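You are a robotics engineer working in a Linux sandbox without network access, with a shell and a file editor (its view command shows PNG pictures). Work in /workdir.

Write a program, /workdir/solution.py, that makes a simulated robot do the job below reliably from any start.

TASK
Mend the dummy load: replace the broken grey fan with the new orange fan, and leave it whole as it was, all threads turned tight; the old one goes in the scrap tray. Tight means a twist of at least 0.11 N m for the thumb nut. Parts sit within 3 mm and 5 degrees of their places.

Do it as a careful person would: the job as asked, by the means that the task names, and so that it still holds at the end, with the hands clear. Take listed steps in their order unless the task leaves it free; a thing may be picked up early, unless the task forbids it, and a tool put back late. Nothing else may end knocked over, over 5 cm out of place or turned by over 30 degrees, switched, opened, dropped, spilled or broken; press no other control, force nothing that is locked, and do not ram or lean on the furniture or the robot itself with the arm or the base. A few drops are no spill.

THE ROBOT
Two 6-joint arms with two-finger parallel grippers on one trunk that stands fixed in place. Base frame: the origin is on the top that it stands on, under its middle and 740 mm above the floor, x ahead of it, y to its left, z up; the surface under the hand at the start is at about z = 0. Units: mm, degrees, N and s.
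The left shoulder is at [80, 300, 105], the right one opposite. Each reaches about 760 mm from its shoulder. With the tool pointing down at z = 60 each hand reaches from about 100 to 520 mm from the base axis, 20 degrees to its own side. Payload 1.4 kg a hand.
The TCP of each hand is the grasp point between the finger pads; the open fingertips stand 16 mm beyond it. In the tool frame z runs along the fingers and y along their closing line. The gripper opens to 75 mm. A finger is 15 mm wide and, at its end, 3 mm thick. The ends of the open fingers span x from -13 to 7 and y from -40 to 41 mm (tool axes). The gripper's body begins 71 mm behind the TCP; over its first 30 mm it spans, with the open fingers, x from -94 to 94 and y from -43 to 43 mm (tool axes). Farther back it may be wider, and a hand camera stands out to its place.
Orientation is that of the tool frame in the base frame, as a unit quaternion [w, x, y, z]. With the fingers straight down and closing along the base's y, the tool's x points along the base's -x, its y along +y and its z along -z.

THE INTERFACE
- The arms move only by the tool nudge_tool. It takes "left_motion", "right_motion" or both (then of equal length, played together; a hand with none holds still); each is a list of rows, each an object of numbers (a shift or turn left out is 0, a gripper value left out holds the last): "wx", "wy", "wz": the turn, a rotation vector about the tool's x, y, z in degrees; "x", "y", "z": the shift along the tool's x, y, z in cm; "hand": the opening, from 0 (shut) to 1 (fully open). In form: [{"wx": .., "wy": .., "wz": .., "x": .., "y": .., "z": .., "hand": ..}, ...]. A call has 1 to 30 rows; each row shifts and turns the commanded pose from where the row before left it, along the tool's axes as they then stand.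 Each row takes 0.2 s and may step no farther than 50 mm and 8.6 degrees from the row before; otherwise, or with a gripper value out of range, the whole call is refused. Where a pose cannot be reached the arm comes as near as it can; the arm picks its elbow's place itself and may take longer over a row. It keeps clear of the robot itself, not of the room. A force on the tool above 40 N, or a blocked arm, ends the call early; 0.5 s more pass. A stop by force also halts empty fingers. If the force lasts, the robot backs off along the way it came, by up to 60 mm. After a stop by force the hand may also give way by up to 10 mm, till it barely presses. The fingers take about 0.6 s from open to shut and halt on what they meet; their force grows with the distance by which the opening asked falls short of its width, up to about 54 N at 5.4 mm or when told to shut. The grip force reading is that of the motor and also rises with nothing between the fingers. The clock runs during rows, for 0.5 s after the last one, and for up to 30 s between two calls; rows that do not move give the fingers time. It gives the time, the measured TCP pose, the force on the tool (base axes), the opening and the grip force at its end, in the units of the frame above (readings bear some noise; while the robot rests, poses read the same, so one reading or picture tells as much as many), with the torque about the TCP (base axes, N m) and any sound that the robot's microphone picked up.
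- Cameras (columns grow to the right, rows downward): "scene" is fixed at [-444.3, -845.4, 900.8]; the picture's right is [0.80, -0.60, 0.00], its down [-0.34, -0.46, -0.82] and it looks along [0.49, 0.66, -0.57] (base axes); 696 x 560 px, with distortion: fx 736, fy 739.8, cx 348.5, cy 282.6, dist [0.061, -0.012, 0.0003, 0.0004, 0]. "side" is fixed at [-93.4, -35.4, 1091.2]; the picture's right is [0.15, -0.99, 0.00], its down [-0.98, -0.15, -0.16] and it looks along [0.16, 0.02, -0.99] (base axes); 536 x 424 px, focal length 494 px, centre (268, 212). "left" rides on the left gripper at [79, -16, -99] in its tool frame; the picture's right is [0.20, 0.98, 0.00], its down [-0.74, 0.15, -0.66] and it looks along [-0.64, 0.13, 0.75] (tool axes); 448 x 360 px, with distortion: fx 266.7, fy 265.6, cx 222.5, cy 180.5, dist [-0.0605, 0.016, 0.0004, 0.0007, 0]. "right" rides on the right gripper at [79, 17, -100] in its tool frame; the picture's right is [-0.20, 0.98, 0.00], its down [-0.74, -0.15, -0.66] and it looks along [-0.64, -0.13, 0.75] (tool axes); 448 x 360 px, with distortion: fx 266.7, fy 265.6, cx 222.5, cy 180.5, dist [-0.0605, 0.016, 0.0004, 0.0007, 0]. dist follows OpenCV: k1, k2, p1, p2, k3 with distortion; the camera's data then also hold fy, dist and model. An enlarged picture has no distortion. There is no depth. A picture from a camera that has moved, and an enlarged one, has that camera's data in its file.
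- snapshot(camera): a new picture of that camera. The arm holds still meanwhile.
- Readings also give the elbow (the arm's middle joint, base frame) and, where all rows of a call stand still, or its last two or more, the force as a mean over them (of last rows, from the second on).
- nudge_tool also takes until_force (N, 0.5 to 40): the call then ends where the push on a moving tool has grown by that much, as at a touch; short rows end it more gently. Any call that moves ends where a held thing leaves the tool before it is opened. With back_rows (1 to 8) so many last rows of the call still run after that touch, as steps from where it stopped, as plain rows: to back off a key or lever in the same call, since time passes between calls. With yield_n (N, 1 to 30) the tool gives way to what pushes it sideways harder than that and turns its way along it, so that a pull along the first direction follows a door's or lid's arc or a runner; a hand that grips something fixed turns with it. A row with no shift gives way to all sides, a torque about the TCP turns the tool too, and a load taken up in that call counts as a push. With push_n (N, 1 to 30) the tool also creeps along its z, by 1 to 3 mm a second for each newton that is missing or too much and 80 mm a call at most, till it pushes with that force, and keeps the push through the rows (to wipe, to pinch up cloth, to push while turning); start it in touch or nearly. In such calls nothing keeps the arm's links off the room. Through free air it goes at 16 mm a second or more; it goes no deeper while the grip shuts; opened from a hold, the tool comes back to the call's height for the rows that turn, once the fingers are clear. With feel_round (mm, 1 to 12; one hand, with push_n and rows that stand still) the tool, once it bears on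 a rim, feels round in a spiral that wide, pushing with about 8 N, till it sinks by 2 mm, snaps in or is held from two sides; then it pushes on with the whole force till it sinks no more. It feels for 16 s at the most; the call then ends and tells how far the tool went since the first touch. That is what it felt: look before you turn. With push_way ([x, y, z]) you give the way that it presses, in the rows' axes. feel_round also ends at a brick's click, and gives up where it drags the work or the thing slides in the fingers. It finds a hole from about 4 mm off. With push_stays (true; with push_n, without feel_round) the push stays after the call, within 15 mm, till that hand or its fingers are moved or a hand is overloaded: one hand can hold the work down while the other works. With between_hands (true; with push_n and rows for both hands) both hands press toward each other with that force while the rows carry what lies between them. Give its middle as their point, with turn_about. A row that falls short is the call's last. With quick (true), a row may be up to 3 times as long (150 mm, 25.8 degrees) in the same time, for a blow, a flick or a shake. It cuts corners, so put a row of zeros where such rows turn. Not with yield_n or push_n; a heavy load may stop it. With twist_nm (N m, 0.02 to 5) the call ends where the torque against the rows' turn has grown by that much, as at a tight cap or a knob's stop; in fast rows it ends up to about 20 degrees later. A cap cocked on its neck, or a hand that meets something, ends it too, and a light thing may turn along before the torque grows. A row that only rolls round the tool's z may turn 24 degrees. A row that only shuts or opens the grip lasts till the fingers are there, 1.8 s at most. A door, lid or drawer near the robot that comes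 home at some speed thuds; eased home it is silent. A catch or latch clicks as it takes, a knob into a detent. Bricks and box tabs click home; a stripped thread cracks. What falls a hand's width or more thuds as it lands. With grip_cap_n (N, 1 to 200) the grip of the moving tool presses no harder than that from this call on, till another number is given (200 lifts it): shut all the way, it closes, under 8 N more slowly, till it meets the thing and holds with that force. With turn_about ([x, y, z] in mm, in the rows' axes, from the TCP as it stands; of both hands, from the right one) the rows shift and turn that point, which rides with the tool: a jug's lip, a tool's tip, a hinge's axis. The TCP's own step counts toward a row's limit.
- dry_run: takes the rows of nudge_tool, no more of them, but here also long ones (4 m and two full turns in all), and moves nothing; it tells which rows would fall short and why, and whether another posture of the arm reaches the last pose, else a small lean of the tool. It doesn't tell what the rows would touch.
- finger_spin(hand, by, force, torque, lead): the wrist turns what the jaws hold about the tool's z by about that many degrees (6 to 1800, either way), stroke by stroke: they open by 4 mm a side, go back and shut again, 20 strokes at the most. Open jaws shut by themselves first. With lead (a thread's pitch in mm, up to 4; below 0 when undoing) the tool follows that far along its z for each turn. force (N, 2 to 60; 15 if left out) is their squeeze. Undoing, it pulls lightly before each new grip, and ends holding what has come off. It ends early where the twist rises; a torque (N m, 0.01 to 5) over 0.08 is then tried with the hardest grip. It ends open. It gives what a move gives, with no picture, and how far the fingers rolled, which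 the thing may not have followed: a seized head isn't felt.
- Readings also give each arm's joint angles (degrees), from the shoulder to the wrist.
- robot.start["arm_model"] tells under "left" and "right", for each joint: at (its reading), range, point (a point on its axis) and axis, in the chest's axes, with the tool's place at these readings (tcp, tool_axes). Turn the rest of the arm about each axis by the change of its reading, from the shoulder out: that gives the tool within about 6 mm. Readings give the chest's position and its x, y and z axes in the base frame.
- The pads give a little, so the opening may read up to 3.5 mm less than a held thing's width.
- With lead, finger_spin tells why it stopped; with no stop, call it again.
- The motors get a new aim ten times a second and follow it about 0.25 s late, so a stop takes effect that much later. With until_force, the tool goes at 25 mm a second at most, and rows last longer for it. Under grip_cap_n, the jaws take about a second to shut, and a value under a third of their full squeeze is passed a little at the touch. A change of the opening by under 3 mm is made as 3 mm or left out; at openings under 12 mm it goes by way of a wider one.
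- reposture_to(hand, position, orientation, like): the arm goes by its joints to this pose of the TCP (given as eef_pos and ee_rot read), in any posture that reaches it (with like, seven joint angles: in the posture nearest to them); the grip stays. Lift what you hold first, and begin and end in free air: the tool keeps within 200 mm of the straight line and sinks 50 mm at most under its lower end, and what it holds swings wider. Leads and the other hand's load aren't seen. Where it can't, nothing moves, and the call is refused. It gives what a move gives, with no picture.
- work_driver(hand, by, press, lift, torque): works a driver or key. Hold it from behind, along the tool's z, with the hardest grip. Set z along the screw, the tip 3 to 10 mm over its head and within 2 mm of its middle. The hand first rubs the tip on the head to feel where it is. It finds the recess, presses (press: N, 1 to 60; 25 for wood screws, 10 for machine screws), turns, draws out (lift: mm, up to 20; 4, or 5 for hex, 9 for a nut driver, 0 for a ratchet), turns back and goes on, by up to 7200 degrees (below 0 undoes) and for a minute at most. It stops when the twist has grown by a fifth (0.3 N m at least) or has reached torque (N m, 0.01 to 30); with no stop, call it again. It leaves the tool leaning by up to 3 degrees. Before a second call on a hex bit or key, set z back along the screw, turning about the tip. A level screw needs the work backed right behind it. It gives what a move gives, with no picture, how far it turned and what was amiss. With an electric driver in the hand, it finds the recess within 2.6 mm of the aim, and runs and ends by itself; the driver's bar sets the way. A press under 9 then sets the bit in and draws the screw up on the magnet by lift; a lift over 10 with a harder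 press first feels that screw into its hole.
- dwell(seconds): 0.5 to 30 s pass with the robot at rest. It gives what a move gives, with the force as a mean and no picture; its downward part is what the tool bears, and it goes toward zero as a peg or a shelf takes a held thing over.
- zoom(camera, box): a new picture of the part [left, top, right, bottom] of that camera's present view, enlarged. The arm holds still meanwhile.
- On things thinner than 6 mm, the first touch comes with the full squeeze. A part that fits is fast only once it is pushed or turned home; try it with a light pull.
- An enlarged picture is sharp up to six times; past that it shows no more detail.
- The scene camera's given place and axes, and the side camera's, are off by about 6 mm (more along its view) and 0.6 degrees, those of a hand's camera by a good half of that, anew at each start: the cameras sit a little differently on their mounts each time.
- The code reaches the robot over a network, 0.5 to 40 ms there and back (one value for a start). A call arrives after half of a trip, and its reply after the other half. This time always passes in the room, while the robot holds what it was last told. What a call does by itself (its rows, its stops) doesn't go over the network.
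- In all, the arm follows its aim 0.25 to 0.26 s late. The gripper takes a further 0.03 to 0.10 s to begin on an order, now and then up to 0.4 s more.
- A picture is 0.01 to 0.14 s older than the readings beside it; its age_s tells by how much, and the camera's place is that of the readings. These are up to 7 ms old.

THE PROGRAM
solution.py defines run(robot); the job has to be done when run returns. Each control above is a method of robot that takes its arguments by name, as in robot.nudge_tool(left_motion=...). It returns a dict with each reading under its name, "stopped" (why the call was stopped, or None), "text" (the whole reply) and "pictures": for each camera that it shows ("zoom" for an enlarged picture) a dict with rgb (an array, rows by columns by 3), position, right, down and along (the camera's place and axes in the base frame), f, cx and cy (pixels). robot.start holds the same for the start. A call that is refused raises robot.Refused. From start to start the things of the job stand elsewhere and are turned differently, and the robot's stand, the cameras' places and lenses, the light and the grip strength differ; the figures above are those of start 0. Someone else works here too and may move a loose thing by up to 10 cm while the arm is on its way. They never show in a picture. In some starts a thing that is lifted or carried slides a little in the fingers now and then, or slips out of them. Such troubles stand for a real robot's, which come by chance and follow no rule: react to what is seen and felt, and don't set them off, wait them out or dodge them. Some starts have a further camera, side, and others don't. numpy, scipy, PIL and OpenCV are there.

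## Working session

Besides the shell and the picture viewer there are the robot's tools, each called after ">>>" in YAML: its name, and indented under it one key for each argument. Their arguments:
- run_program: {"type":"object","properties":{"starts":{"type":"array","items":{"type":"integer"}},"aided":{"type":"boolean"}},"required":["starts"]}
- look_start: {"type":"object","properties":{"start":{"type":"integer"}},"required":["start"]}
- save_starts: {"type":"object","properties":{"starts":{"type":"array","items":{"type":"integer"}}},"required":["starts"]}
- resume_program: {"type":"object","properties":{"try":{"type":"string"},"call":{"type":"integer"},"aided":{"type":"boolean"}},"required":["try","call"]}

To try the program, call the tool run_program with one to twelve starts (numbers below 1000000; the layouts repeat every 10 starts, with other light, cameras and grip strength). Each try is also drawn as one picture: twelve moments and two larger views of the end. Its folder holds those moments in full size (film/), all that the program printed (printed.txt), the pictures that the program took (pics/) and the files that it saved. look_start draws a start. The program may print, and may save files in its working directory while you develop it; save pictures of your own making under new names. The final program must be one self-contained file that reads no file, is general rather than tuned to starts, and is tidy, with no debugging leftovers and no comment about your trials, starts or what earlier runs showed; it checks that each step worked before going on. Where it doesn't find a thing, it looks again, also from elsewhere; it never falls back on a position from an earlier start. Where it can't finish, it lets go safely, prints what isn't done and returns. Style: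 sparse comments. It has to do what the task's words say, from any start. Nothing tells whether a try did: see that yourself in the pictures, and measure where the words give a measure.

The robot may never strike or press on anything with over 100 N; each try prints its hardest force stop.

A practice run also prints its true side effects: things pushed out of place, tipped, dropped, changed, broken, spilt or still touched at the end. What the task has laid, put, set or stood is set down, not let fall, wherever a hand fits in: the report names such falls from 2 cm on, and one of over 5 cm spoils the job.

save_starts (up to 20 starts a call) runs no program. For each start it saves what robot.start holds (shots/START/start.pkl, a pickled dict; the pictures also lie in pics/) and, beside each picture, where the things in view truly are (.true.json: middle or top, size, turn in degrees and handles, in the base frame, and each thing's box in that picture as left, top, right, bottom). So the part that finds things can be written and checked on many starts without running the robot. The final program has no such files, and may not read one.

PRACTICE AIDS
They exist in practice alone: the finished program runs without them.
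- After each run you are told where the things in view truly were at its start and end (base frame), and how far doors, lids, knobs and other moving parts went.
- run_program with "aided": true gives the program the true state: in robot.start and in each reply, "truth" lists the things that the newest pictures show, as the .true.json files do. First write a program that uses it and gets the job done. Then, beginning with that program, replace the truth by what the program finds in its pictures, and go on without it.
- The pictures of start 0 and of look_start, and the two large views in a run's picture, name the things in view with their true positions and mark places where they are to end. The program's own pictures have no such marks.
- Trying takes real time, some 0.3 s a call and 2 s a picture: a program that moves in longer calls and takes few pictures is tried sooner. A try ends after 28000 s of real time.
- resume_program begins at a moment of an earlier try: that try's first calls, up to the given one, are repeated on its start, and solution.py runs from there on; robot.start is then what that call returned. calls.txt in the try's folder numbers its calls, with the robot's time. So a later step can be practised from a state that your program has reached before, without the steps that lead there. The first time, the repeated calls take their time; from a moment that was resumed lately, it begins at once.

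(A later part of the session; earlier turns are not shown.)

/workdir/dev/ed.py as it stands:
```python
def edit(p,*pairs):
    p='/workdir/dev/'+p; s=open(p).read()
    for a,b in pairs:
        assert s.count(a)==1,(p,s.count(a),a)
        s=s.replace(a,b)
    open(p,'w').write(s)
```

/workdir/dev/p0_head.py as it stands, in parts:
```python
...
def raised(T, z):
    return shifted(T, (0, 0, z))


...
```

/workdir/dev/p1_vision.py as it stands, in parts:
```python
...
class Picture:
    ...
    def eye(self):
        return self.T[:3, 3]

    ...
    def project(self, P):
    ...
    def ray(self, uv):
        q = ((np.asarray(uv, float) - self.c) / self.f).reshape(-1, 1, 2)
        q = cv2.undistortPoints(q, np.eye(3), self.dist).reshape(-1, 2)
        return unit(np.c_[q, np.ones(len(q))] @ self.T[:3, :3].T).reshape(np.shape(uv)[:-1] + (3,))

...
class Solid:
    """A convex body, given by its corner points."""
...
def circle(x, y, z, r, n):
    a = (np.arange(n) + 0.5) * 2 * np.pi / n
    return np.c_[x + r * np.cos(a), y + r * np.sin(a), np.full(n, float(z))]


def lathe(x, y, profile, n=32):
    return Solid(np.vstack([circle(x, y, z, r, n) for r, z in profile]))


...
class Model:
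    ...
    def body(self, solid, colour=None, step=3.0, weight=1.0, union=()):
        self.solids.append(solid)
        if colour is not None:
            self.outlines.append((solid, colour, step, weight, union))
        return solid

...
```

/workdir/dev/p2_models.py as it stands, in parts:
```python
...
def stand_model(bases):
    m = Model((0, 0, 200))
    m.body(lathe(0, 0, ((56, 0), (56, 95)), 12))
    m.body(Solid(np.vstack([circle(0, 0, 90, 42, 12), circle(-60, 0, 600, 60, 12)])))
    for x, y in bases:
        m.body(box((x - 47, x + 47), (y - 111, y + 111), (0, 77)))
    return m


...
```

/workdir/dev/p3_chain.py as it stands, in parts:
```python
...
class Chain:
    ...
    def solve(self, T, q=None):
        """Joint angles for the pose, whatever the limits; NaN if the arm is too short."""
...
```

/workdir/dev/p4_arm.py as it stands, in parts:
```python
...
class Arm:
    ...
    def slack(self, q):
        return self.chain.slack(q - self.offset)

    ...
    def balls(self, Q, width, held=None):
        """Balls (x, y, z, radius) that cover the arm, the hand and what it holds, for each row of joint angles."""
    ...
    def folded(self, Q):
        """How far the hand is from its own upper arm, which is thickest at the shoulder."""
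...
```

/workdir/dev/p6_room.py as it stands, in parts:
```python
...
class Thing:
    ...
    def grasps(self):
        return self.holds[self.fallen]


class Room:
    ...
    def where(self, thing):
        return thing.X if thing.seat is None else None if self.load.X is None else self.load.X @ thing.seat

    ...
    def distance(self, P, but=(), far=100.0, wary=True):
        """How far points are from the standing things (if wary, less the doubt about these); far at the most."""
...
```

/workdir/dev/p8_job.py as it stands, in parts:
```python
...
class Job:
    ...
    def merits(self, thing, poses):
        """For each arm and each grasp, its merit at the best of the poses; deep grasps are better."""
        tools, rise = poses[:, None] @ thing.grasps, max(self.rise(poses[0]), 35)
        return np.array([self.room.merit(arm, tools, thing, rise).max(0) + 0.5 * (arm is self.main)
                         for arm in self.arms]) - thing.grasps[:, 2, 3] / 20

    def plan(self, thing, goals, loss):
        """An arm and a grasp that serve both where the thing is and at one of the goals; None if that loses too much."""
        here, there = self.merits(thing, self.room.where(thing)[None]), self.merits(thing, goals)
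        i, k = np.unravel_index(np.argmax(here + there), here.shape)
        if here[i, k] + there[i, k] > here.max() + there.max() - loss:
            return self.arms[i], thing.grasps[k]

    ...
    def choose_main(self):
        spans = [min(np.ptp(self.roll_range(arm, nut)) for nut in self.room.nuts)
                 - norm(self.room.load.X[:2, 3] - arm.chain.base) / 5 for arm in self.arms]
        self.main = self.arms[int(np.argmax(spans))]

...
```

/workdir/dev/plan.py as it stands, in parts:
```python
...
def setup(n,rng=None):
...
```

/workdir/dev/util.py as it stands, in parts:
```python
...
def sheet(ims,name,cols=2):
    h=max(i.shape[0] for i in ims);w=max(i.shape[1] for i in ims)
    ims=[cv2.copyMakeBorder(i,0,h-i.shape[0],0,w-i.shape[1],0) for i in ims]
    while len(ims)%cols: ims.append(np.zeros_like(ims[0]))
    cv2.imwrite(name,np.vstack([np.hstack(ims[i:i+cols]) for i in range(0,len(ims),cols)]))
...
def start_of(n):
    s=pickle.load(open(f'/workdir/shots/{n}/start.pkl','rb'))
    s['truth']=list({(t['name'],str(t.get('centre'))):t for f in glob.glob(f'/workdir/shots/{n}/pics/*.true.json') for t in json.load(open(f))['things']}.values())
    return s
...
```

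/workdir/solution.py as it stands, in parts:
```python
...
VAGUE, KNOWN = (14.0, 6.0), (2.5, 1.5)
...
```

```bash
cd /workdir/dev && cat harness.py x7.py plan.py build mk log util.py ed.py; ls /workdir /workdir/runs 2>/dev/null | head -80
```

```text
# ======== development harness ========
import os, types, sys, pickle, time, json, traceback
np.set_printoptions(precision=2,suppress=True,linewidth=220)
_m=types.ModuleType(__name__); 
class Proxy:
    """Counts and logs the calls."""
    def __init__(s,robot): s._r=robot; s.start=robot.start; s.Refused=robot.Refused; s.n=0; s.h='left'; s.truth=robot.start.get('truth'); s.t=0
    def __reduce__(s): return (_proxy,())
    def __getattr__(s,name):
        def f(**k):
            s.n+=1
            o=getattr(s._r,name)(**k)
            if 'truth' in o: s.truth=o['truth']
            s.t=o.get('time_s',s.t)
            if name not in('zoom','snapshot','dry_run'):
                h=s.h=k.get('hand') or ('left' if 'left_motion' in k else 'right' if 'right_motion' in k else s.h)
                extra={a:b for a,b in o.items() if not a.startswith(('left_','right_','chest','left j','right j')) and a not in('text','truth','pictures','time_s','stops so far') and not a.startswith('stopped ') and b}
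                opts={a:b for a,b in k.items() if not a.endswith('_motion') and a not in('hand','position','orientation','like')}
                CALLS.write(f"#{s.n} t={s.t:.1f} {name} {h} rows={len(k.get(h+'_motion',[]))} {opts} p={o[h+'_eef_pos']} q={o[h+'_joint angles']} F={o[h+'_wrist_force']} M={o[h+'_moment']} w={o[h+'_gripper_width']} g={o[h+'_grip_force']} {extra}\n"); CALLS.flush()
                if extra and 'torque grew' not in str(extra): print(f"   #{s.n} {name} {opts} w={o[h+'_gripper_width']} {str(list(extra.values())[0])[:110]}")
            return o
        return f
def _proxy(): return PROXY
def begin(robot):
    global PROXY,CALLS
    CALLS=open('moves.txt','w'); PROXY=Proxy(robot); os.makedirs('fits',exist_ok=True)
    _m.__dict__.update(globals()); sys.modules[__name__]=_m
    return PROXY
def checkpoint(job,name):
    pickle.dump((job,PROXY.n),open(f'cp_{name}.pkl','wb')); print(f'[{name} #{PROXY.n} t={PROXY.t:.0f}]',end=' ')
def restore(path):
    job,PROXY.n=pickle.load(open(path,'rb')); return job
def overlay(pic,items,z=2):
    im=cv2.resize(np.clip(pic.rgb,0,255).astype(np.uint8)[:,:,::-1],None,fx=z,fy=z,interpolation=cv2.INTER_CUBIC).copy()
    for model,X,others in items:
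        E,uv,n=in_picture(pic,model.edges(X,pic.eye,others),X)
        if not len(E): continue
        off,clear=find_edges(pic,E,uv,n,2)
        for p,o,c in zip(uv,off,clear):
            q=((p+.5)*z-.5)*16
            cv2.circle(im,(int(q[0]),int(q[1])),14,(0,255,255) if (abs(o)<1 and c>.3) else (255,0,255),-1,cv2.LINE_AA,4)
    return im
_match=Eyes.match; NFIT=[0]
def match_logged(self,pics,model,guess,spread,others,least=0.55):
    t=time.process_time(); f=_match(self,pics,model,guess,spread,others,least); NFIT[0]+=1
    who=sys._getframe(1).f_code.co_name; name=f'fits/{PROXY.n:04d}_{NFIT[0]:03d}_{who}'
    CALLS.write(f"    fit {name} share={f.share:.2f} n={f.count} d={gap(guess@pose(model.centre),f.X@pose(model.centre))} sd={np.sqrt(np.diag(f.cov))} cpu={time.process_time()-t:.1f}\n")
    cv2.imwrite(name+'.jpg',overlay(pics[0],[(model,f.X,others)]))
    pickle.dump(dict(pics=[dict(rgb=p.rgb.astype(np.uint8),T=p.T,f=p.f,c=p.c,dist=p.dist) for p in pics],guess=guess,spread=spread,X=f.X,share=f.share,tool=others[0][1] if others else None,others=[o[1] for o in others]),open(name+'.pkl','wb'))
    return f
Eyes.match=match_logged
def true_pose(o,name,k=0):
    t=[t for t in o if t['name']==name and 'centre' in t][k]
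    X=flat(*t['centre'][:2],t['foot_top_z'][0],t['yaw'])
    return X@flat(0,3.5) if name in('new orange fan','broken grey fan') else X
QUIET=('identify','nut','pull','alike','hover','at 5','aligned','lowered','down','started','pushed','mounted','twist','bare','done','survey')
def say(*a):
    print(f'#{PROXY.n}',*(a[:2] if a[0] in('TROUBLE','tight') else a)) if a[0] not in QUIET else 0; CALLS.write('  '+' '.join(str(x) for x in a)+'\n')
def brief():
    return ' '.join(f"{t['name'].split()[-2][:3]}{[int(v) for v in t['centre']]}y{t['yaw']:.0f}t{t['tilt']}".replace(' ','') for t in PROXY.truth or [] if 'centre' in t and t['name'] not in('fan leaflet',))
def truth_survey(j,robot):
    r=j.room; rng=np.random.default_rng(1)
    for t,name in((r.load,'dummy load'),(r.new,'new orange fan'),(r.tray,'scrap tray'),(r.leaflet,'fan leaflet')):
        if any(x['name']==name for x in robot.truth): t.X=true_pose(robot.truth,name)@flat(*rng.normal(0,5,2),0,rng.normal(0,2))
    r.table=table_outline([Picture(robot.start['pictures']['scene'])],r.load.X[:2,3])
    j.eyes.move_anchor(r.load.X,VAGUE); j.choose_main()
def run(robot,resume=None,first=0):
    W=time.time(); robot=begin(robot)
    j=restore(resume) if resume else Job(robot)
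    if first:
        steps=Job.steps; Job.steps=lambda s:steps(s)[first:]
    j.do(); print(f'wall {time.time()-W:.0f} cpu {time.process_time():.0f}')
VERB='-v' in sys.argv
def say(*a): pass
def brief(): pass
class R:
    def __init__(s,st): s.start=st
    Refused=KeyError
LOG=[]
def tele(self,path,still=1,width=None,**o):
    self.q=np.array(path[-1])-self.offset; self.aim=self.q
    if self.slack(np.array(path)).min()<1: LOG.append('SLACK %.0f'%self.slack(np.array(path)).min())
    if width is not None: self.width=width
    return 'x' if 'twist_nm' in o else None
Arm.follow=tele; Arm.resync=lambda s:None; Arm.nudge=lambda s,*a,**k:None
def _set(s,T,*a,**k): s.go(T); return True
Arm.settle=_set
def _cal(s): s.calibrated=True; return 1
Arm.calibrate=_cal
Eyes.measure=lambda s,arm,model,guess,*a,**k:guess
Eyes.in_hand=lambda s,*a,**k:True
class PJ(Job):
    def take(s,arm,thing,grasp):
        def g(w,f=None): arm.width=w or thing.width
        arm.grip=g; LOG.append(f'{arm.side[0]}:{thing.name[:5]}'+('/' if grasp[2,2]>-.99 else '')+('^' if grasp[2,3]>30 else '')+'f%d'%arm.folded(arm.chain.solve(s.room.where(thing)@grasp)[None])[0]); Job.take(s,arm,thing,grasp)
    def bear_down(s,arm,T): s.slide(arm,T); LOG.append('@%d,%d'%(T[0,3],T[1,3]))
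    def unscrew(s,nut):
        arm=s.main
        def g(w,f=None): arm.width=w or 20
        arm.grip=g; Job.unscrew(s,nut)
    def rest(s,arm,q):
        Job.rest(s,arm,q); LOG.append('rest:%s%d,%d'%(arm.side[0],*arm.tool[:2,3]))
    def start_thread(s,arm,place):
        a=heading(arm.tool); g=arm.grip; arm.grip=lambda *a:0; Job.start_thread(s,arm,place); arm.grip=g; LOG.append('s%d'%((a-heading(arm.tool))%360)); return True
    def screw(s,nut):
        arm=s.main
        def g(w,f=None): arm.width=w or 20
        arm.grip=g; Job.screw(s,nut)
    def tighten(s,*a): return True
    def look_on_load(s,arm,thing): return gap(thing.home,thing.seat)*(thing not in s.room.nuts)
    def twist(s,arm): return 1
    def bare(s,*a): return True
    def travel(s,arm,T,width=None):
        Job.travel(s,arm,T,width)
_route=Room.route
def route(s,arm,T,width):
    try: p=_route(s,arm,T,width)
    except Trouble:
        def who(q):
            P,rad=arm.balls(q[None],max(width,arm.width),arm.held)
            d={t.name:(s.distance(P,[u for u in s.things if u is not t])-rad)[0] for t in s.standing()}
            k=min(d,key=lambda k:d[k].min()); return f'{k} {d[k].min():.0f} ball {d[k].argmin()} all {s.clearance(arm,q[None],width,arm.held,wary=True)[0]:.0f} q {q.round()}'
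        LOG.append(f'\n   from {arm.tool[:3,3].round()} [{who(arm.joints)}]\n   to {T[:3,3].round()} [{who(arm.chain.solve(T))}]\n'); raise
    c=s.clearance(arm,p,max(width,arm.width),arm.held,wary=True)
    o=s.overhang(arm,p).max()
    if o>15: LOG.append(f'(o{o:.0f})')
    if c.min()<8: LOG.append(f'(c{c.min():.0f})')
    return p
Room.route=route
def setup(n,rng=None):
    st=start_of(n); j=PJ(R(st)); r=j.room
    for a in j.arms:
        def g(w,f=None,a=a): a.width=w or 20
        a.grip=g
    for t,name in((r.load,'dummy load'),(r.new,'new orange fan'),(r.tray,'scrap tray'),(r.leaflet,'fan leaflet')):
        t.X=true_pose(st,name) if any(x['name']==name for x in st['truth']) else flat(-180,20,0,90)
    r.table=table_outline([Picture(st['pictures'][k]) for k in('scene','side')],np.array([70.,110,110]))
    if rng is not None:
        for t in (r.load,r.new,r.tray):
            X0=t.X
            for _ in range(200):
                t.X=flat(*(X0[:2,3]+rng.uniform(-70,70,2)),0,rng.uniform(0,360)); P=apply(t.X,t.lattice)
                if r.distance(P,[t]).min()>10 and (P[:,:2]@r.table[:,:2].T+r.table[:,2]).max()<0 and min(norm(P[:,:2]-a.chain.base,axis=1).min() for a in j.arms)>100: break
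            else: t.X=X0
    j.eyes.move_anchor(r.load.X,VAGUE); return j
if __name__=='__main__':
  import traceback
  seeds=[int(a) for a in sys.argv[1:] if a.isdigit()] or [0]
  for seed in seeds:
   for n in range(10):
    j=setup(n,np.random.default_rng(seed*100+n) if seed else None); LOG.clear(); t=time.time()
    try:
        j.choose_main(); LOG.append(f'main={j.main.side[0]} {[int(np.ptp(j.roll_range(j.main,u))) for u in j.room.nuts]}')
        for name,f,thing in j.steps()[1:]: f(thing)
    except Trouble as e:
        LOG.append(f'FAIL {f.__name__} {e} load {j.room.load.X[:2,3]} new {j.room.new.X[:2,3]} tray {j.room.tray.X[:2,3]}')
        if VERB: traceback.print_exc()
    print(seed,n,f'{time.time()-t:.0f}s',' '.join(LOG))
#!/bin/bash
cd /workdir; cat dev/p[0-9]_*.py dev/harness.py "$1" > solution.py; python3 -m py_compile solution.py
#!/bin/bash
# usage: dev/mk script.py  -> runs the library parts + util + script
cd /workdir; cat dev/p[0-8]_*.py dev/util.py "$1" > /tmp/run_$$.py; shift; python3 /tmp/run_$$.py "$@"; rm /tmp/run_$$.py
#!/bin/bash
# dev/log run from to : compact log between two call numbers
awk -v a=$2 -v b=$3 '/^#[0-9]/{n=substr($1,2)+0} n>=a&&n<=b' /workdir/runs/$1/moves.txt | sed 's/q=\[[^]]*\] //; s/sd=\[[^]]*\]//; s/nudge_tool //; s/M=\[[^]]*, \([^],]*\)\]/Mz=\1/; s/ {}//g; s/fit fits\///; s/ cpu=.*//; s/  */ /g' | grep -v -E "^ ?(File|~|\^|raise|self\.|return|<run_path|$)" | cut -c1-${4:-220}
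import pickle, glob, json, time, sys
np.set_printoptions(precision=2,suppress=True,linewidth=200)
def overlay(pic,items,z=2):
    im=cv2.resize(np.clip(pic.rgb,0,255).astype(np.uint8)[:,:,::-1],None,fx=z,fy=z,interpolation=cv2.INTER_CUBIC).copy()
    for it in items:
        model,X=it[:2]; others=it[2] if len(it)>2 else ()
        E,uv,n=in_picture(pic,model.edges(X,pic.eye,others),X)
        if not len(E): continue
        off,clear=find_edges(pic,E,uv,n,2)
        for p,o,c in zip(uv,off,clear):
            q=((p+.5)*z-.5)*16
            cv2.circle(im,(int(q[0]),int(q[1])),18,(0,255,255) if (abs(o)<1 and c>.3) else (255,0,255),-1,cv2.LINE_AA,4)
    return im
def sheet(ims,name,cols=2):
    h=max(i.shape[0] for i in ims);w=max(i.shape[1] for i in ims)
    ims=[cv2.copyMakeBorder(i,0,h-i.shape[0],0,w-i.shape[1],0) for i in ims]
    while len(ims)%cols: ims.append(np.zeros_like(ims[0]))
    cv2.imwrite(name,np.vstack([np.hstack(ims[i:i+cols]) for i in range(0,len(ims),cols)]))
def true_pose(o,name,k=0):
    t=[t for t in o['truth'] if t['name']==name and 'centre' in t][k]
    X=flat(*t['centre'][:2],t['foot_top_z'][0],t['yaw'])
    return X@flat(0,3.5) if name in('new orange fan','broken grey fan') else X
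def rpose(o,h):
    q=o[h+'_ee_rot']; return pose(o[h+'_eef_pos'],Rotation.from_quat([q[1],q[2],q[3],q[0]]).as_matrix())
def calib(s,h):
    p=Picture(s['pictures'][h]); p.T=inv(rpose(s,h))@p.T; M=fingers_model(75)
    f=max((fit([p],M,X,[3]*3+[.3]*3,(4,3,2,1),prior=np.eye(4)) for X in sweep(p,M,[np.eye(4)],10)),key=lambda f:f.share)
    return inv(f.X)@p.T

def start_of(n):
    s=pickle.load(open(f'/workdir/shots/{n}/start.pkl','rb'))
    s['truth']=list({(t['name'],str(t.get('centre'))):t for f in glob.glob(f'/workdir/shots/{n}/pics/*.true.json') for t in json.load(open(f))['things']}.values())
    return s
def load_fit(path):
    d=pickle.load(open(path,'rb'))
    pics=[]
    for p in d['pics']:
        q=Picture.__new__(Picture); q.rgb=p['rgb'].astype(np.float32); q.size=np.array(q.rgb.shape[1::-1]); q.T=p['T'];q.f=p['f'];q.c=p['c'];q.dist=p['dist'];q.smooth=cv2.GaussianBlur(q.rgb,(0,0),.7); pics.append(q)
    d['pics']=pics; return d
def pic_of(p):
    q=Picture.__new__(Picture); q.rgb=p['rgb'].astype(np.float32); q.size=np.array(q.rgb.shape[1::-1]); q.T=p['T'];q.f=p['f'];q.c=p['c'];q.dist=p['dist'];q.smooth=cv2.GaussianBlur(q.rgb,(0,0),.7); return q
def edit(p,*pairs):
    p='/workdir/dev/'+p; s=open(p).read()
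    for a,b in pairs:
        assert s.count(a)==1,(p,s.count(a),a)
        s=s.replace(a,b)
    open(p,'w').write(s)
/workdir:
__pycache__
dev
pics
runs
shots
solution.py
start0
v

/workdir/runs:
002_start1
003_start1
004_start10
005_start1
006_start1
006_start6
007_start3
008_start1
009_start1
010_start1
011_start1
012_start1
013_start1
014_start11
014_start18
015_start10
015_start11
015_start12
015_start13
015_start14
015_start15
015_start16
015_start17
015_start18
015_start19
016_start1
016_start23
016_start25
016_start28
017_start1
017_start23
017_start25
017_start28
018_start1
018_start8
019_start1
020_start1
021_start30
021_start31
021_start32
021_start37
022_start40
022_start41
022_start43
022_start44
022_start45
022_start46
022_start48
022_start49
```

```bash
cd /workdir && time dev/mk dev/plan.py 0 -v 2>&1 | cut -c1-600 | head -60
```

```text
Traceback (most recent call last):
  File "/tmp/run_5696.py", line 2067, in <module>
    for name,f,thing in j.steps()[1:]: f(thing)
                                       ~^^^^^^^
  File "/tmp/run_5696.py", line 1866, in put_on
    self.mount(thing)
    ~~~~~~~~~~^^^^^^^
  File "/tmp/run_5696.py", line 1671, in mount
    arm = self.bring(thing, lambda: room.load.X @ places)
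  File "/tmp/run_5696.py", line 1620, in bring
    return self.fetch(thing, goals, 4)
           ~~~~~~~~~~^^^^^^^^^^^^^^^^^
  File "/tmp/run_5696.py", line 1645, in fetch
    self.take(arm, thing, grasp)
    ~~~~~~~~~^^^^^^^^^^^^^^^^^^^
  File "/tmp/run_5696.py", line 2008, in take
    arm.grip=g; LOG.append(f'{arm.side[0]}:{thing.name[:5]}'+('/' if grasp[2,2]>-.99 else '')+('^' if grasp[2,3]>30 else '')+'f%d'%arm.folded(arm.chain.solve(s.room.where(thing)@grasp)[None])[0]); Job.take(s,arm,thing,grasp)
                                                                                                                                                                                                     ~~~~~~~~^^^^^^^^^^^^^^^^^^^
  File "/tmp/run_5696.py", line 1519, in take
    self.travel(arm, raised(X @ grasp, max(self.rise(X), 35)), thing.opening)
    ~~~~~~~~~~~^^^^^^^^^^^^^^^^^^^^^^^^^^^^^^^^^^^^^^^^^^^^^^^^^^^^^^^^^^^^^^
  File "/tmp/run_5696.py", line 2027, in travel
    Job.travel(s,arm,T,width)
    ~~~~~~~~~~^^^^^^^^^^^^^^^
  File "/tmp/run_5696.py", line 1415, in travel
    path = self.room.route(arm, T, width or arm.width)
  File "/tmp/run_5696.py", line 2030, in route
    try: p=_route(s,arm,T,width)
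           ~~~~~~^^^^^^^^^^^^^^^
  File "/tmp/run_5696.py", line 1105, in route
    raise NoWay("the arm finds no free way")
NoWay: the arm finds no free way
0 0 5s main=l [240, 248] (c-4) @280,99 @279,160 l:guardf50 @379,379 l:grey f83 (c4) @207,349 r:orang/^f18 
   from [ 398. -295.  145.] [stand 42 ball 50 all 30 q [ 1. 26. 68. 87. 89.  1.]]
   to [  24. -120.   74.] [stand 3 ball 17 all 3 q [108. -31. 139.  53. 107.  40.]]
 FAIL put_on the arm finds no free way load [172. 105.] new [  24.83 -117.52] tray [209. 352.]
0 1 4s main=l [240, 248] (c7) @259,159 @280,100 l:guardf72 @219,499 l:grey f101 (c4) @237,304 l:orang/^f174 (c-6) @97,500 l:orang^f47 l:guardf67 l:thumbf90 (c8) s174 l:thumbf124 (c8) s188
0 2 3s main=l [240, 240] @279,120 @219,140 l:guardf115 @219,399 r:grey f130 (c4) @285,-204 l:orangf36 l:guardf51 l:thumbf95 (c8) s202 l:thumbf83 (c8) s195
0 3 3s main=l [240, 248] (o41) @220,180 (o41) (o20) @279,440 l:guardf91 @279,99 l:grey f93 (c4) @428,535 l:orangf134 @138,22 l:orang^f129 (o62) l:guardf137 l:thumbf49 (o24) (o24) (c8) s195 l:thumbf66 (c8) s188
0 4 5s main=l [248, 240] (o29) @259,460 @319,439 l:guardf83 (o31) @139,-79 l:grey f119 (o28) (c4) @431,502 l:orang^f68 (o25) (o23) l:guardf166 (o33) (o48) l:thumbf79 (o24) (o24) (c8) s188 l:thumbf102 (o34) (c8) s181
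0 5 3s main=l [240, 240] (o24) @219,419 (o24) @300,179 l:guardf80 @299,479 l:grey f82 (c4) @483,502 l:orang^f102 l:guardf115 l:thumbf64 (o42) (o42) (c8) s202 l:thumbf97 (c8) s203
0 6 3s main=r [240, 240] @259,-120 @219,-200 r:guardf96 @319,-439 l:grey f161 (c4) @253,258 r:orangf44 r:guardf101 r:thumbf74 (c8) s175 r:thumbf47 (c8) s203
0 7 3s main=l [240, 248] @219,120 (o21) @239,379 l:guardf75 @239,0 l:grey f76 (c4) @363,488 l:orang^f41 l:guardf130 l:thumbf61 (c8) s202 l:thumbf45 (c8) s203
0 8 3s main=r [248, 248] (c-13) @279,-80 @259,-240 r:guardf47 @239,-360 r:grey f37 rest:l267,419 (c4) @169,167 r:orangf166 r:guardf47 r:thumbf161 (c8) s203 r:thumbf48 (c8) s196
0 9 6s main=l [248, 248] (c-19) @239,219 @259,160 l:guardf59 @360,360 l:grey f52 (c5) (c8) @218,407 l:orangf165 l:guardf124 (c5) (c7) l:thumbf53 (c8) s195 l:thumbf52 (c8) s182
real	0m37.848s
user	0m45.825s
sys	0m0.274s
```

```bash
cd /workdir && cat > /tmp/t0.py <<'EOF'
exec(open('/workdir/dev/plan.py').read().split("if __name__")[0])
j=setup(0); j.choose_main(); r=j.room
for t in (r.new,r.load,r.tray): t.doubt=KNOWN
m=j.merits(r.new,r.new.X[None]); print(m)
for i,k in zip(*np.where(np.isfinite(m))):
    arm=j.arms[i]
    for z in (0,35,60,90,120):
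        T=raised(r.new.X@r.new.grasps[k],z); q=arm.chain.solve(T)
        if np.isnan(q[0]): print('nan'); continue
        P,rad=arm.balls(q[None],75)
        d=(r.distance(P,[u for u in r.things if u is not r.stand])-rad)[0]
        print(i,k,z,q.round(),'slack %.0f'%arm.slack(q),'stand %.1f'%d.min(),d.argmin(),P[0,d.argmin()].round(),'fold %.0f'%arm.folded(q[None])[0])
EOF
dev/mk /tmp/t0.py; grep -n "orange\|TROUBLE" runs/022_start40/printed.txt | head; grep -n "" runs/022_start40/printed.txt | cut -c1-300 | head -30
```

```text
[[ -inf  -inf  -inf  -inf  -inf  -inf  -inf  -inf  -inf  -inf  -inf  -inf]
 [ -inf  -inf  -inf  -inf  -inf  -inf  -inf  -inf -3.83  -inf  -inf  -inf]]
1 8 0 [108. -29. 147.  43. 107.  40.] slack 28 stand 4.1 17 [ -1. -56. 135.] fold 19
1 8 35 [108. -31. 140.  52. 107.  40.] slack 35 stand 3.0 17 [ -1. -56. 170.] fold 22
1 8 60 [108. -31. 134.  58. 107.  40.] slack 30 stand 2.1 17 [ -1. -56. 195.] fold 30
1 8 90 [108. -31. 127.  64. 107.  40.] slack 24 stand 1.1 17 [ -1. -56. 225.] fold 45
1 8 120 [108. -29. 120.  71. 107.  40.] slack 17 stand 1.6 17 [ -1. -56. 255.] fold 64
4:[8 #488 t=748] Done: the orange fan is in, the guard and the nuts are back on, the grey fan is in the tray.
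1:[0 #3 t=0] [1 #75 t=132] [2 #136 t=238] [3 #161 t=270] [4 #183 t=302]    #199 nudge_tool {'grip_cap_n': 40} w=59.5 stopped in row 1 (right hand): the held thing left the tool; the commanded pose is now the measured one
2:[5 #267 t=400] [6 #299 t=437] #392 tight [0.93 0.06 0.3  0.2  0.39 0.09]
3:[7 #392 t=591] #488 tight [0.5  0.28 0.75 0.27 0.33 0.08]
4:[8 #488 t=748] Done: the orange fan is in, the guard and the nuts are back on, the grey fan is in the tray.
5:wall 1755 cpu 34
```

View /workdir/start0/pics/000_scene.png

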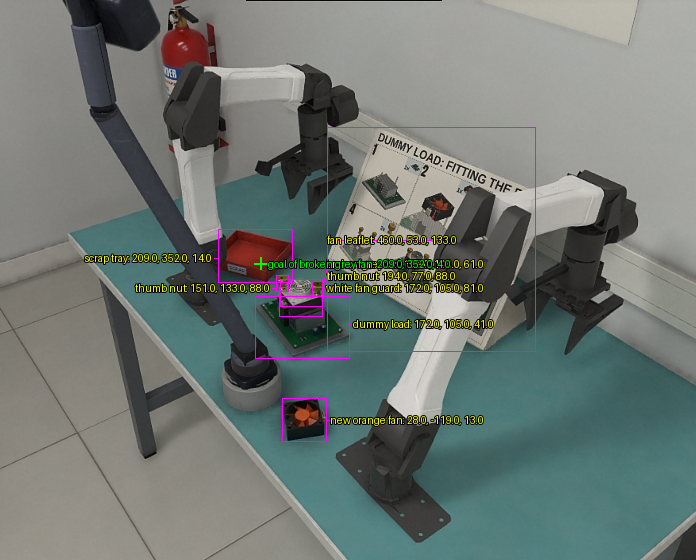

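```bash
cd /workdir && sed -n '/^#184 /,/^#206 /p' runs/022_start40/moves.txt | grep '^#' | cut -c1-230; cat > /tmp/t1.py <<'EOF'
ims=[]
for n in (0,1,2):
  st=start_of(n)
  for c in ('scene','side'):
    p=Picture(st['pictures'][c]); im=cv2.resize(p.rgb.astype(np.uint8)[:,:,::-1],None,fx=1.5,fy=1.5).copy()
    for s in stand_model([(80,300),(80,-300)]).solids:
        uv=p.project(s.points)*1.5
        cv2.polylines(im,[cv2.convexHull(np.int32(uv))],True,(0,255,255),1)
    ims.append(im)
sheet(ims[:2],'/workdir/v/mast.png',2)
st=start_of(0); print(st['arm_model']['right']['point'][0], st['chest position'])
EOF
dev/mk /tmp/t1.py
```

```text
#184 t=303.4 reposture_to right rows=0 {} p=[397.3, -294.4, 125.4] q=[0.5, 25.3, 0.0, 73.7, 81.7, 89.4, 0.7] F=[0.4, -0.2, -0.4] M=[0.0, -0.03, -0.01] w=75.0 g=0.0 {}
#185 t=304.5 nudge_tool right rows=3 {} p=[396.7, -294.2, 146.3] q=[0.6, 25.4, 0.0, 68.5, 86.3, 89.4, 0.7] F=[-4.3, 0.8, -1.4] M=[0.0, 0.0, 0.03] w=75.0 g=0.0 {}
#188 t=311.4 nudge_tool right rows=30 {} p=[91.0, -119.8, 142.1] q=[84.7, -25.5, 0.0, 119.8, 70.4, 102.6, 31.0] F=[-0.1, 0.9, 1.2] M=[-0.05, 0.0, 0.03] w=75.0 g=0.1 {}
#189 t=314.8 nudge_tool right rows=14 {} p=[24.7, -117.8, 74.4] q=[107.2, -30.7, 0.0, 138.7, 52.7, 106.5, 39.7] F=[0.4, 1.6, 1.4] M=[-0.02, 0.03, 0.0] w=75.0 g=0.0 {}
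#191 t=316.8 nudge_tool right rows=3 {} p=[22.3, -118.6, 66.2] q=[106.2, -32.4, 0.0, 141.5, 50.1, 104.8, 41.1] F=[-1.3, 0.9, 0.9] M=[-0.02, -0.04, 0.04] w=75.0 g=0.0 {}
#193 t=318.2 nudge_tool right rows=2 {} p=[21.4, -118.9, 63.6] q=[106.2, -31.5, 0.0, 141.5, 50.0, 104.5, 41.4] F=[0.5, -0.8, 0.3] M=[-0.06, -0.03, 0.0] w=75.0 g=0.1 {}
#194 t=319.6 nudge_tool right rows=4 {} p=[22.1, -120.5, 37.9] q=[106.0, -30.3, 0.0, 146.8, 43.8, 104.3, 40.6] F=[-0.6, 0.1, 1.2] M=[-0.02, 0.0, -0.03] w=75.0 g=0.1 {}
#196 t=320.7 nudge_tool right rows=2 {} p=[21.5, -118.2, 41.2] q=[105.9, -31.5, 0.0, 146.9, 43.6, 104.2, 41.0] F=[-1.4, 1.5, 0.5] M=[0.0, -0.07, 0.05] w=75.0 g=0.0 {}
#197 t=321.8 nudge_tool right rows=2 {} p=[20.6, -118.3, 39.9] q=[106.5, -31.0, 0.0, 146.9, 43.5, 104.7, 41.9] F=[1.9, 0.6, 1.4] M=[-0.03, -0.02, 0.04] w=75.0 g=0.0 {}
#199 t=323.1 nudge_tool right rows=1 {'grip_cap_n': 40} p=[21.0, -116.9, 39.7] q=[107.0, -30.6, 0.0, 146.8, 43.2, 105.5, 41.9] F=[0.2, -0.2, 2.5] M=[-0.08, 0.08, -0.01] w=59.5 g=27.4 {'stopped': 'stopped in row 1 (right hand): the
#200 t=324.3 reposture_to right rows=0 {} p=[21.1, -116.8, 39.8] q=[106.9, -30.6, 0.0, 146.8, 43.2, 105.5, 41.9] F=[0.2, 0.6, 0.0] M=[-0.01, 0.03, 0.02] w=59.3 g=32.2 {}
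#201 t=326.5 nudge_tool right rows=8 {} p=[22.3, -121.5, 79.4] q=[106.2, -33.2, 0.0, 138.8, 53.7, 104.6, 41.5] F=[0.7, 1.3, -2.6] M=[0.03, -0.03, -0.04] w=59.3 g=32.2 {}
#203 t=330.5 nudge_tool right rows=16 {} p=[131.8, -55.3, 78.4] q=[77.4, -14.3, 0.0, 128.0, 46.8, 106.1, 43.7] F=[-0.4, -2.7, -1.6] M=[-0.01, 0.02, 0.0] w=59.3 g=32.1 {}
#206 t=332.2 nudge_tool right rows=5 {} p=[133.5, -55.4, 46.4] q=[76.9, -12.1, 0.0, 133.8, 39.0, 105.8, 43.9] F=[-0.5, 0.0, 1.2] M=[-0.02, -0.01, -0.03] w=59.3 g=31.6 {}
[60.0, -300.0, -40.9] [0.0, 0.0, 105.1]
```

View /workdir/v/mast.png

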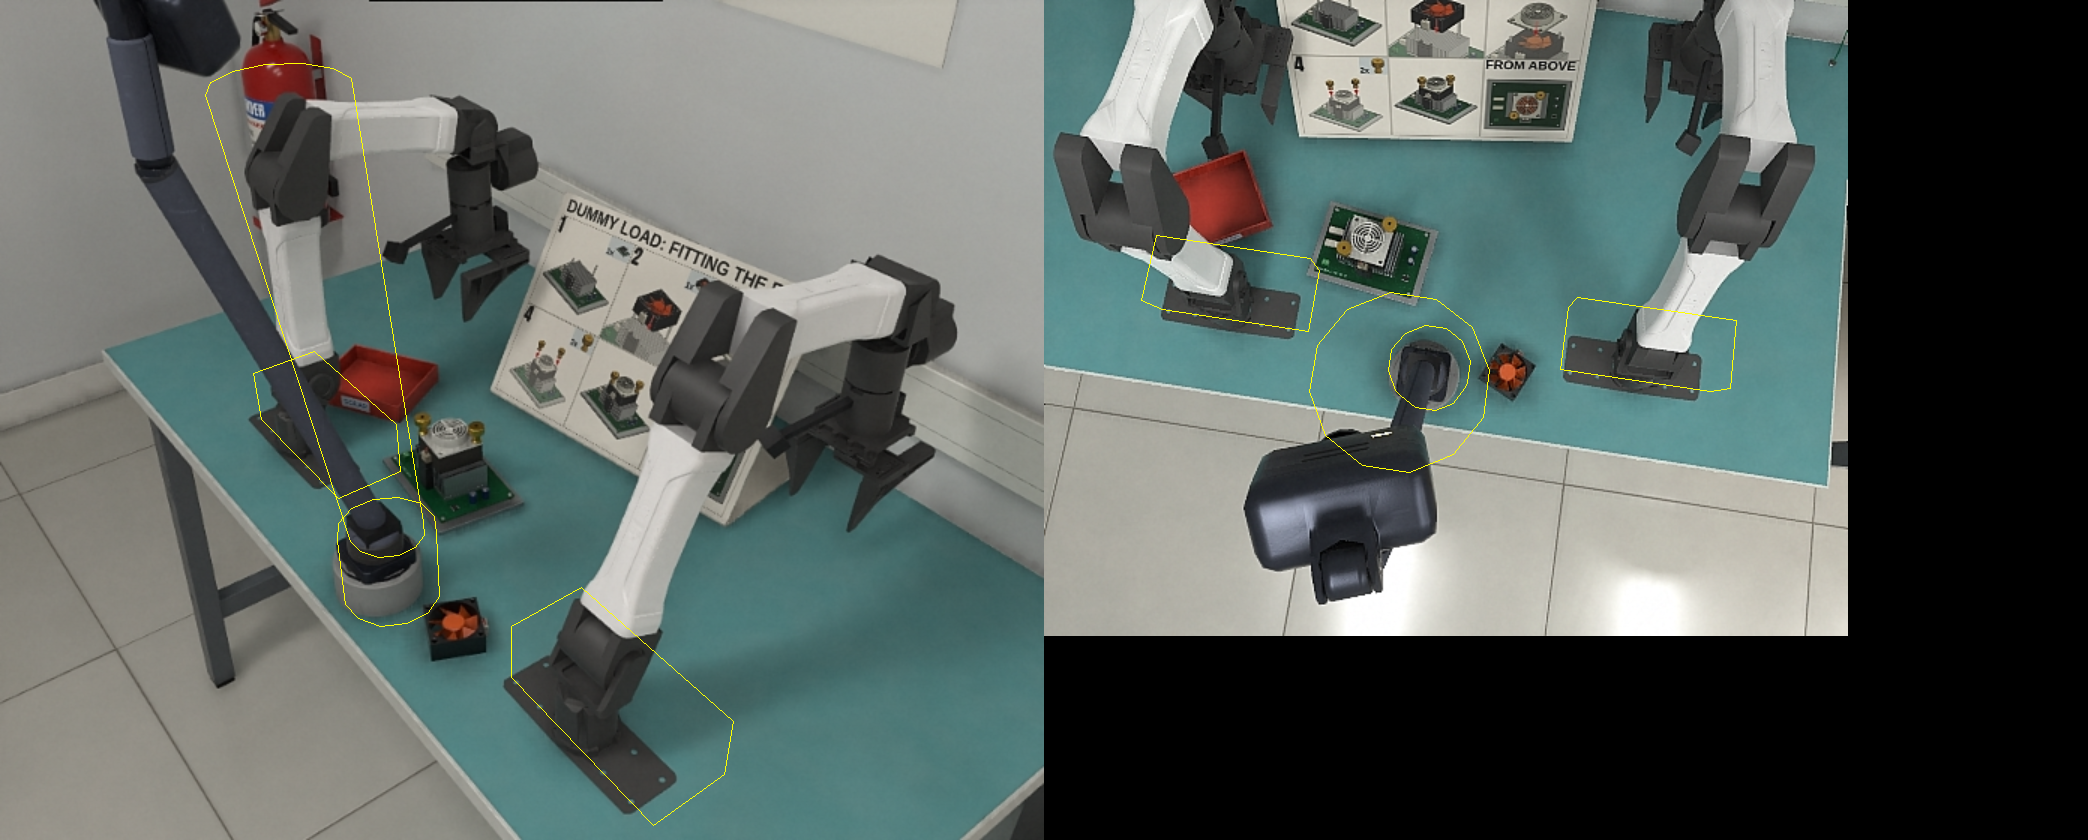

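```bash
cd /workdir && cat > /tmp/t1.py <<'EOF'
st=start_of(0); p=Picture(st['pictures']['scene'])
for uv in [(372,515),(300,400),(220,275),(155,172),(128,40),(375,530),(350,505),(390,500)]:
    d=p.ray(np.array(uv)/1.5); print(uv,(p.eye+d*(-p.eye[1]/d[1])).round())
M=Model(); M.body(lathe(0,0,((56,0),(56,95)),12)); M.body(Solid(np.vstack([circle(0,0,90,42,12),circle(-150,0,520,42,12)])))
ims=[]
for n in range(1,10):
    st=start_of(n)
    p=Picture(st['pictures']['scene']); im=p.rgb.astype(np.uint8)[:,:,::-1].copy()
    for s in M.solids:
        uv=p.project(s.points)
        cv2.polylines(im,[cv2.convexHull(np.int32(uv))],True,(0,255,255),1)
    ims.append(im); print(n,st['chest position'],st['arm_model']['right']['point'][0])
sheet(ims,'/workdir/v/mast.png',3)
EOF
dev/mk /tmp/t1.py
```

```text
(372, 515) [-17.   0. 123.]
(300, 400) [-82.   0. 300.]
(220, 275) [-139.    0.  453.]
(155, 172) [-176.    0.  555.]
(128, 40) [-175.    0.  656.]
(375, 530) [-15.   0. 101.]
(350, 505) [-42.   0. 149.]
(390, 500) [  7.   0. 132.]
1 [-0.2, -0.1, 104.9] [60.0, -300.0, -40.9]
2 [0.1, -0.1, 104.8] [60.0, -300.0, -40.9]
3 [-0.0, -0.0, 104.9] [60.0, -300.0, -40.9]
4 [0.1, -0.0, 105.0] [60.0, -300.0, -40.9]
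5 [-0.2, -0.0, 105.0] [60.0, -300.0, -40.9]
6 [0.2, 0.0, 105.0] [60.0, -300.0, -40.9]
7 [0.0, -0.2, 105.0] [60.0, -300.0, -40.9]
8 [0.1, 0.0, 104.8] [60.0, -300.0, -40.9]
9 [-0.2, 0.0, 105.1] [60.0, -300.0, -40.9]
```

View /workdir/v/mast.png

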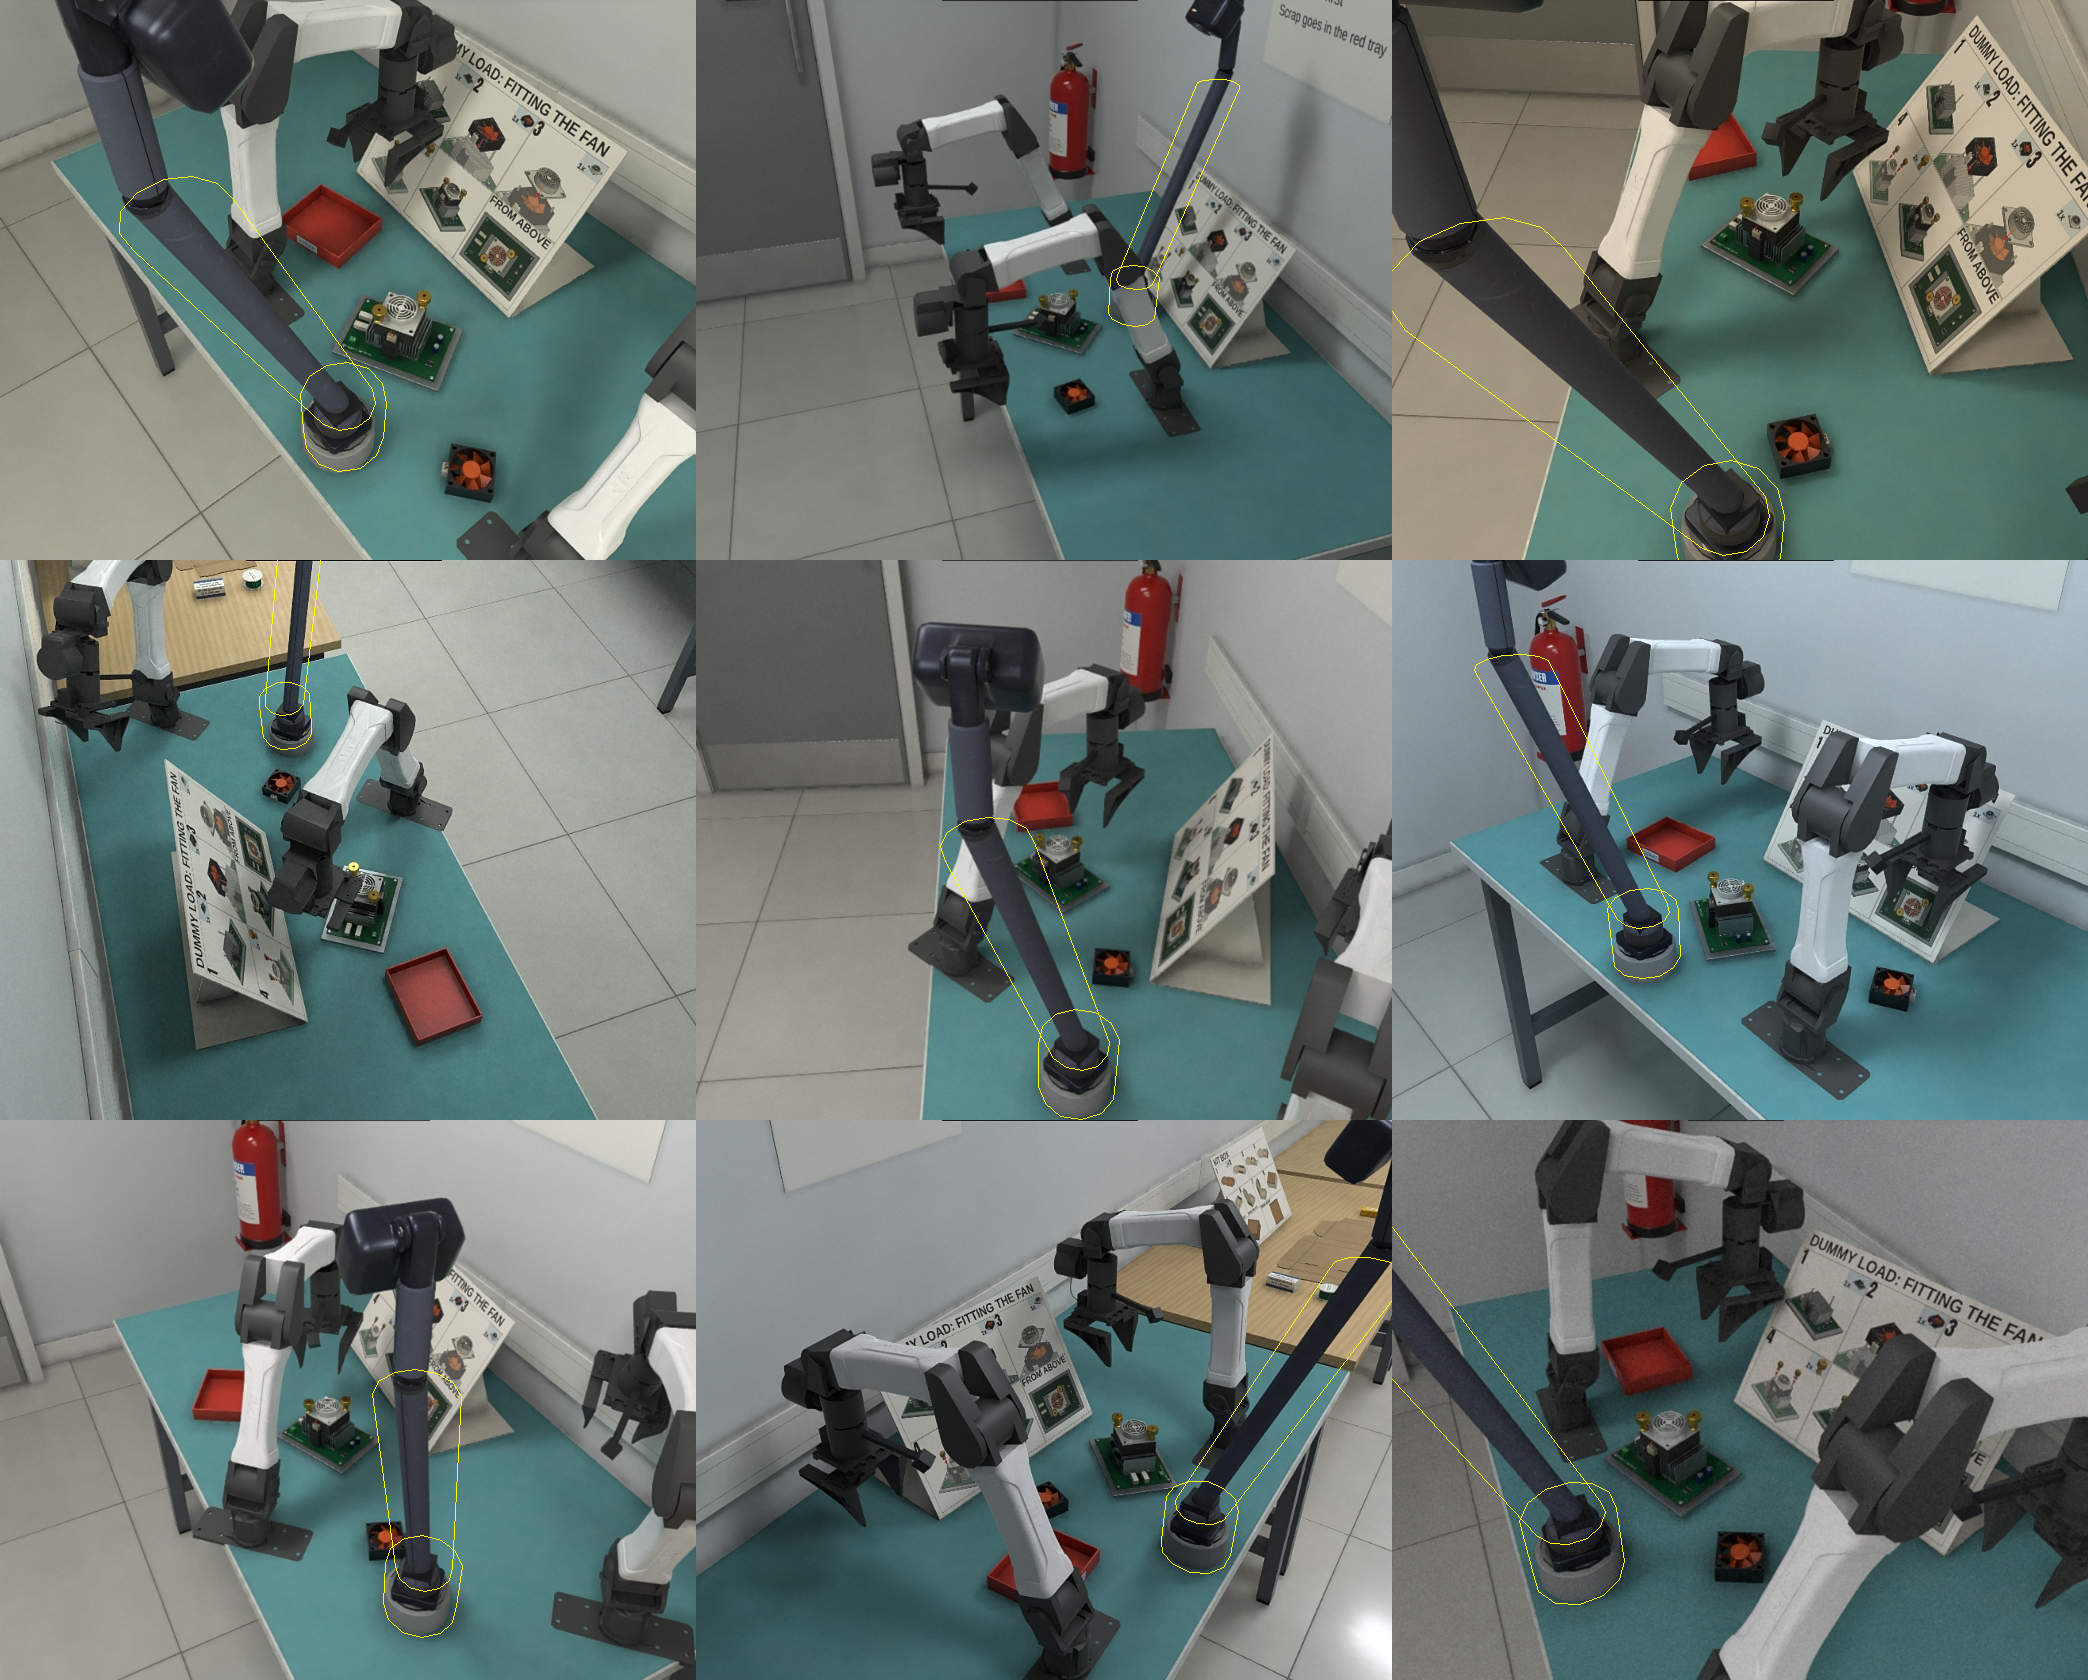

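```bash
cd /workdir/dev && python3 - <<'EOF'
from ed import edit
edit('p2_models.py',("circle(0, 0, 90, 42, 12), circle(-60, 0, 600, 60, 12)","circle(0, 0, 90, 42, 12), circle(-160, 0, 600, 50, 12)"))
EOF
cd /workdir; (dev/mk dev/plan.py 0 1 2 > /tmp/pa.txt 2>&1 &  dev/mk dev/plan.py 3 4 5 > /tmp/pb.txt 2>&1; wait); head -1 /tmp/pa.txt | cut -c1-400; cat /tmp/pa.txt /tmp/pb.txt | grep -c "^[0-9]"; cat /tmp/pa.txt /tmp/pb.txt | grep -B3 FAIL | cut -c1-400
```

```text
0 0 5s main=l [240, 248] (c-4) @280,99 @279,160 l:guardf50 @379,379 l:grey f83 (c4) @207,349 r:orang/^f18 @122,-61 l:orangf153 rest:r267,-419 l:guardf122 l:thumbf124 (c8) s203 l:thumbf102 (c8) s203
60
2 0 6s main=l [240, 248] (c-4) @280,99 @239,240 l:guardf50 @139,559 l:grey f83 (c4) @225,416 r:orang^f23 
   from [ 398. -295.  145.] [stand 42 ball 50 all 30 q [ 1. 26. 68. 87. 89.  1.]]
   to [ -12. -142.   74.] [stand 13 ball 61 all 13 q [125. -14. 129.  65.  90. -43.]]
 FAIL put_on the arm finds no free way load [172. 105.] new [ -15.4  -140.94] tray [212.94 407.43]
--
4 4 4s main=l [248, 240] (o29) @259,460 @279,199 l:guardf83 (o23) @179,0 l:grey f119 (o49) (c4) @407,534 l:orang^f41 (o21) (o21) l:guardf125 (o23) (o22) l:thumbf60 (c8) s188 l:thumbf103 (o34) (c8) s181
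4 5 3s main=l [240, 240] (o24) @219,419 (o24) @300,480 l:guardf80 @279,159 l:grey /^f121 (c4) @527,432 l:orangf37 (o70) (o61) l:guardf118 l:thumbf64 (o42) (o42) (c8) s202 l:thumbf103 (c8) s203
4 6 4s main=r [240, 240] @259,-120 @219,-199 r:guardf96 @219,-479 l:grey f161 (c4) @288,329 r:orang^f48 r:guardf54 r:thumbf74 (c8) s175 r:thumbf47 (c8) s195
4 7 1s main=l [240, 248] @280,120 (o22) @239,379 FAIL park there is no room to put the guard down load [325. 254.] new [160.96  57.08] tray [362.47 516.03]
```

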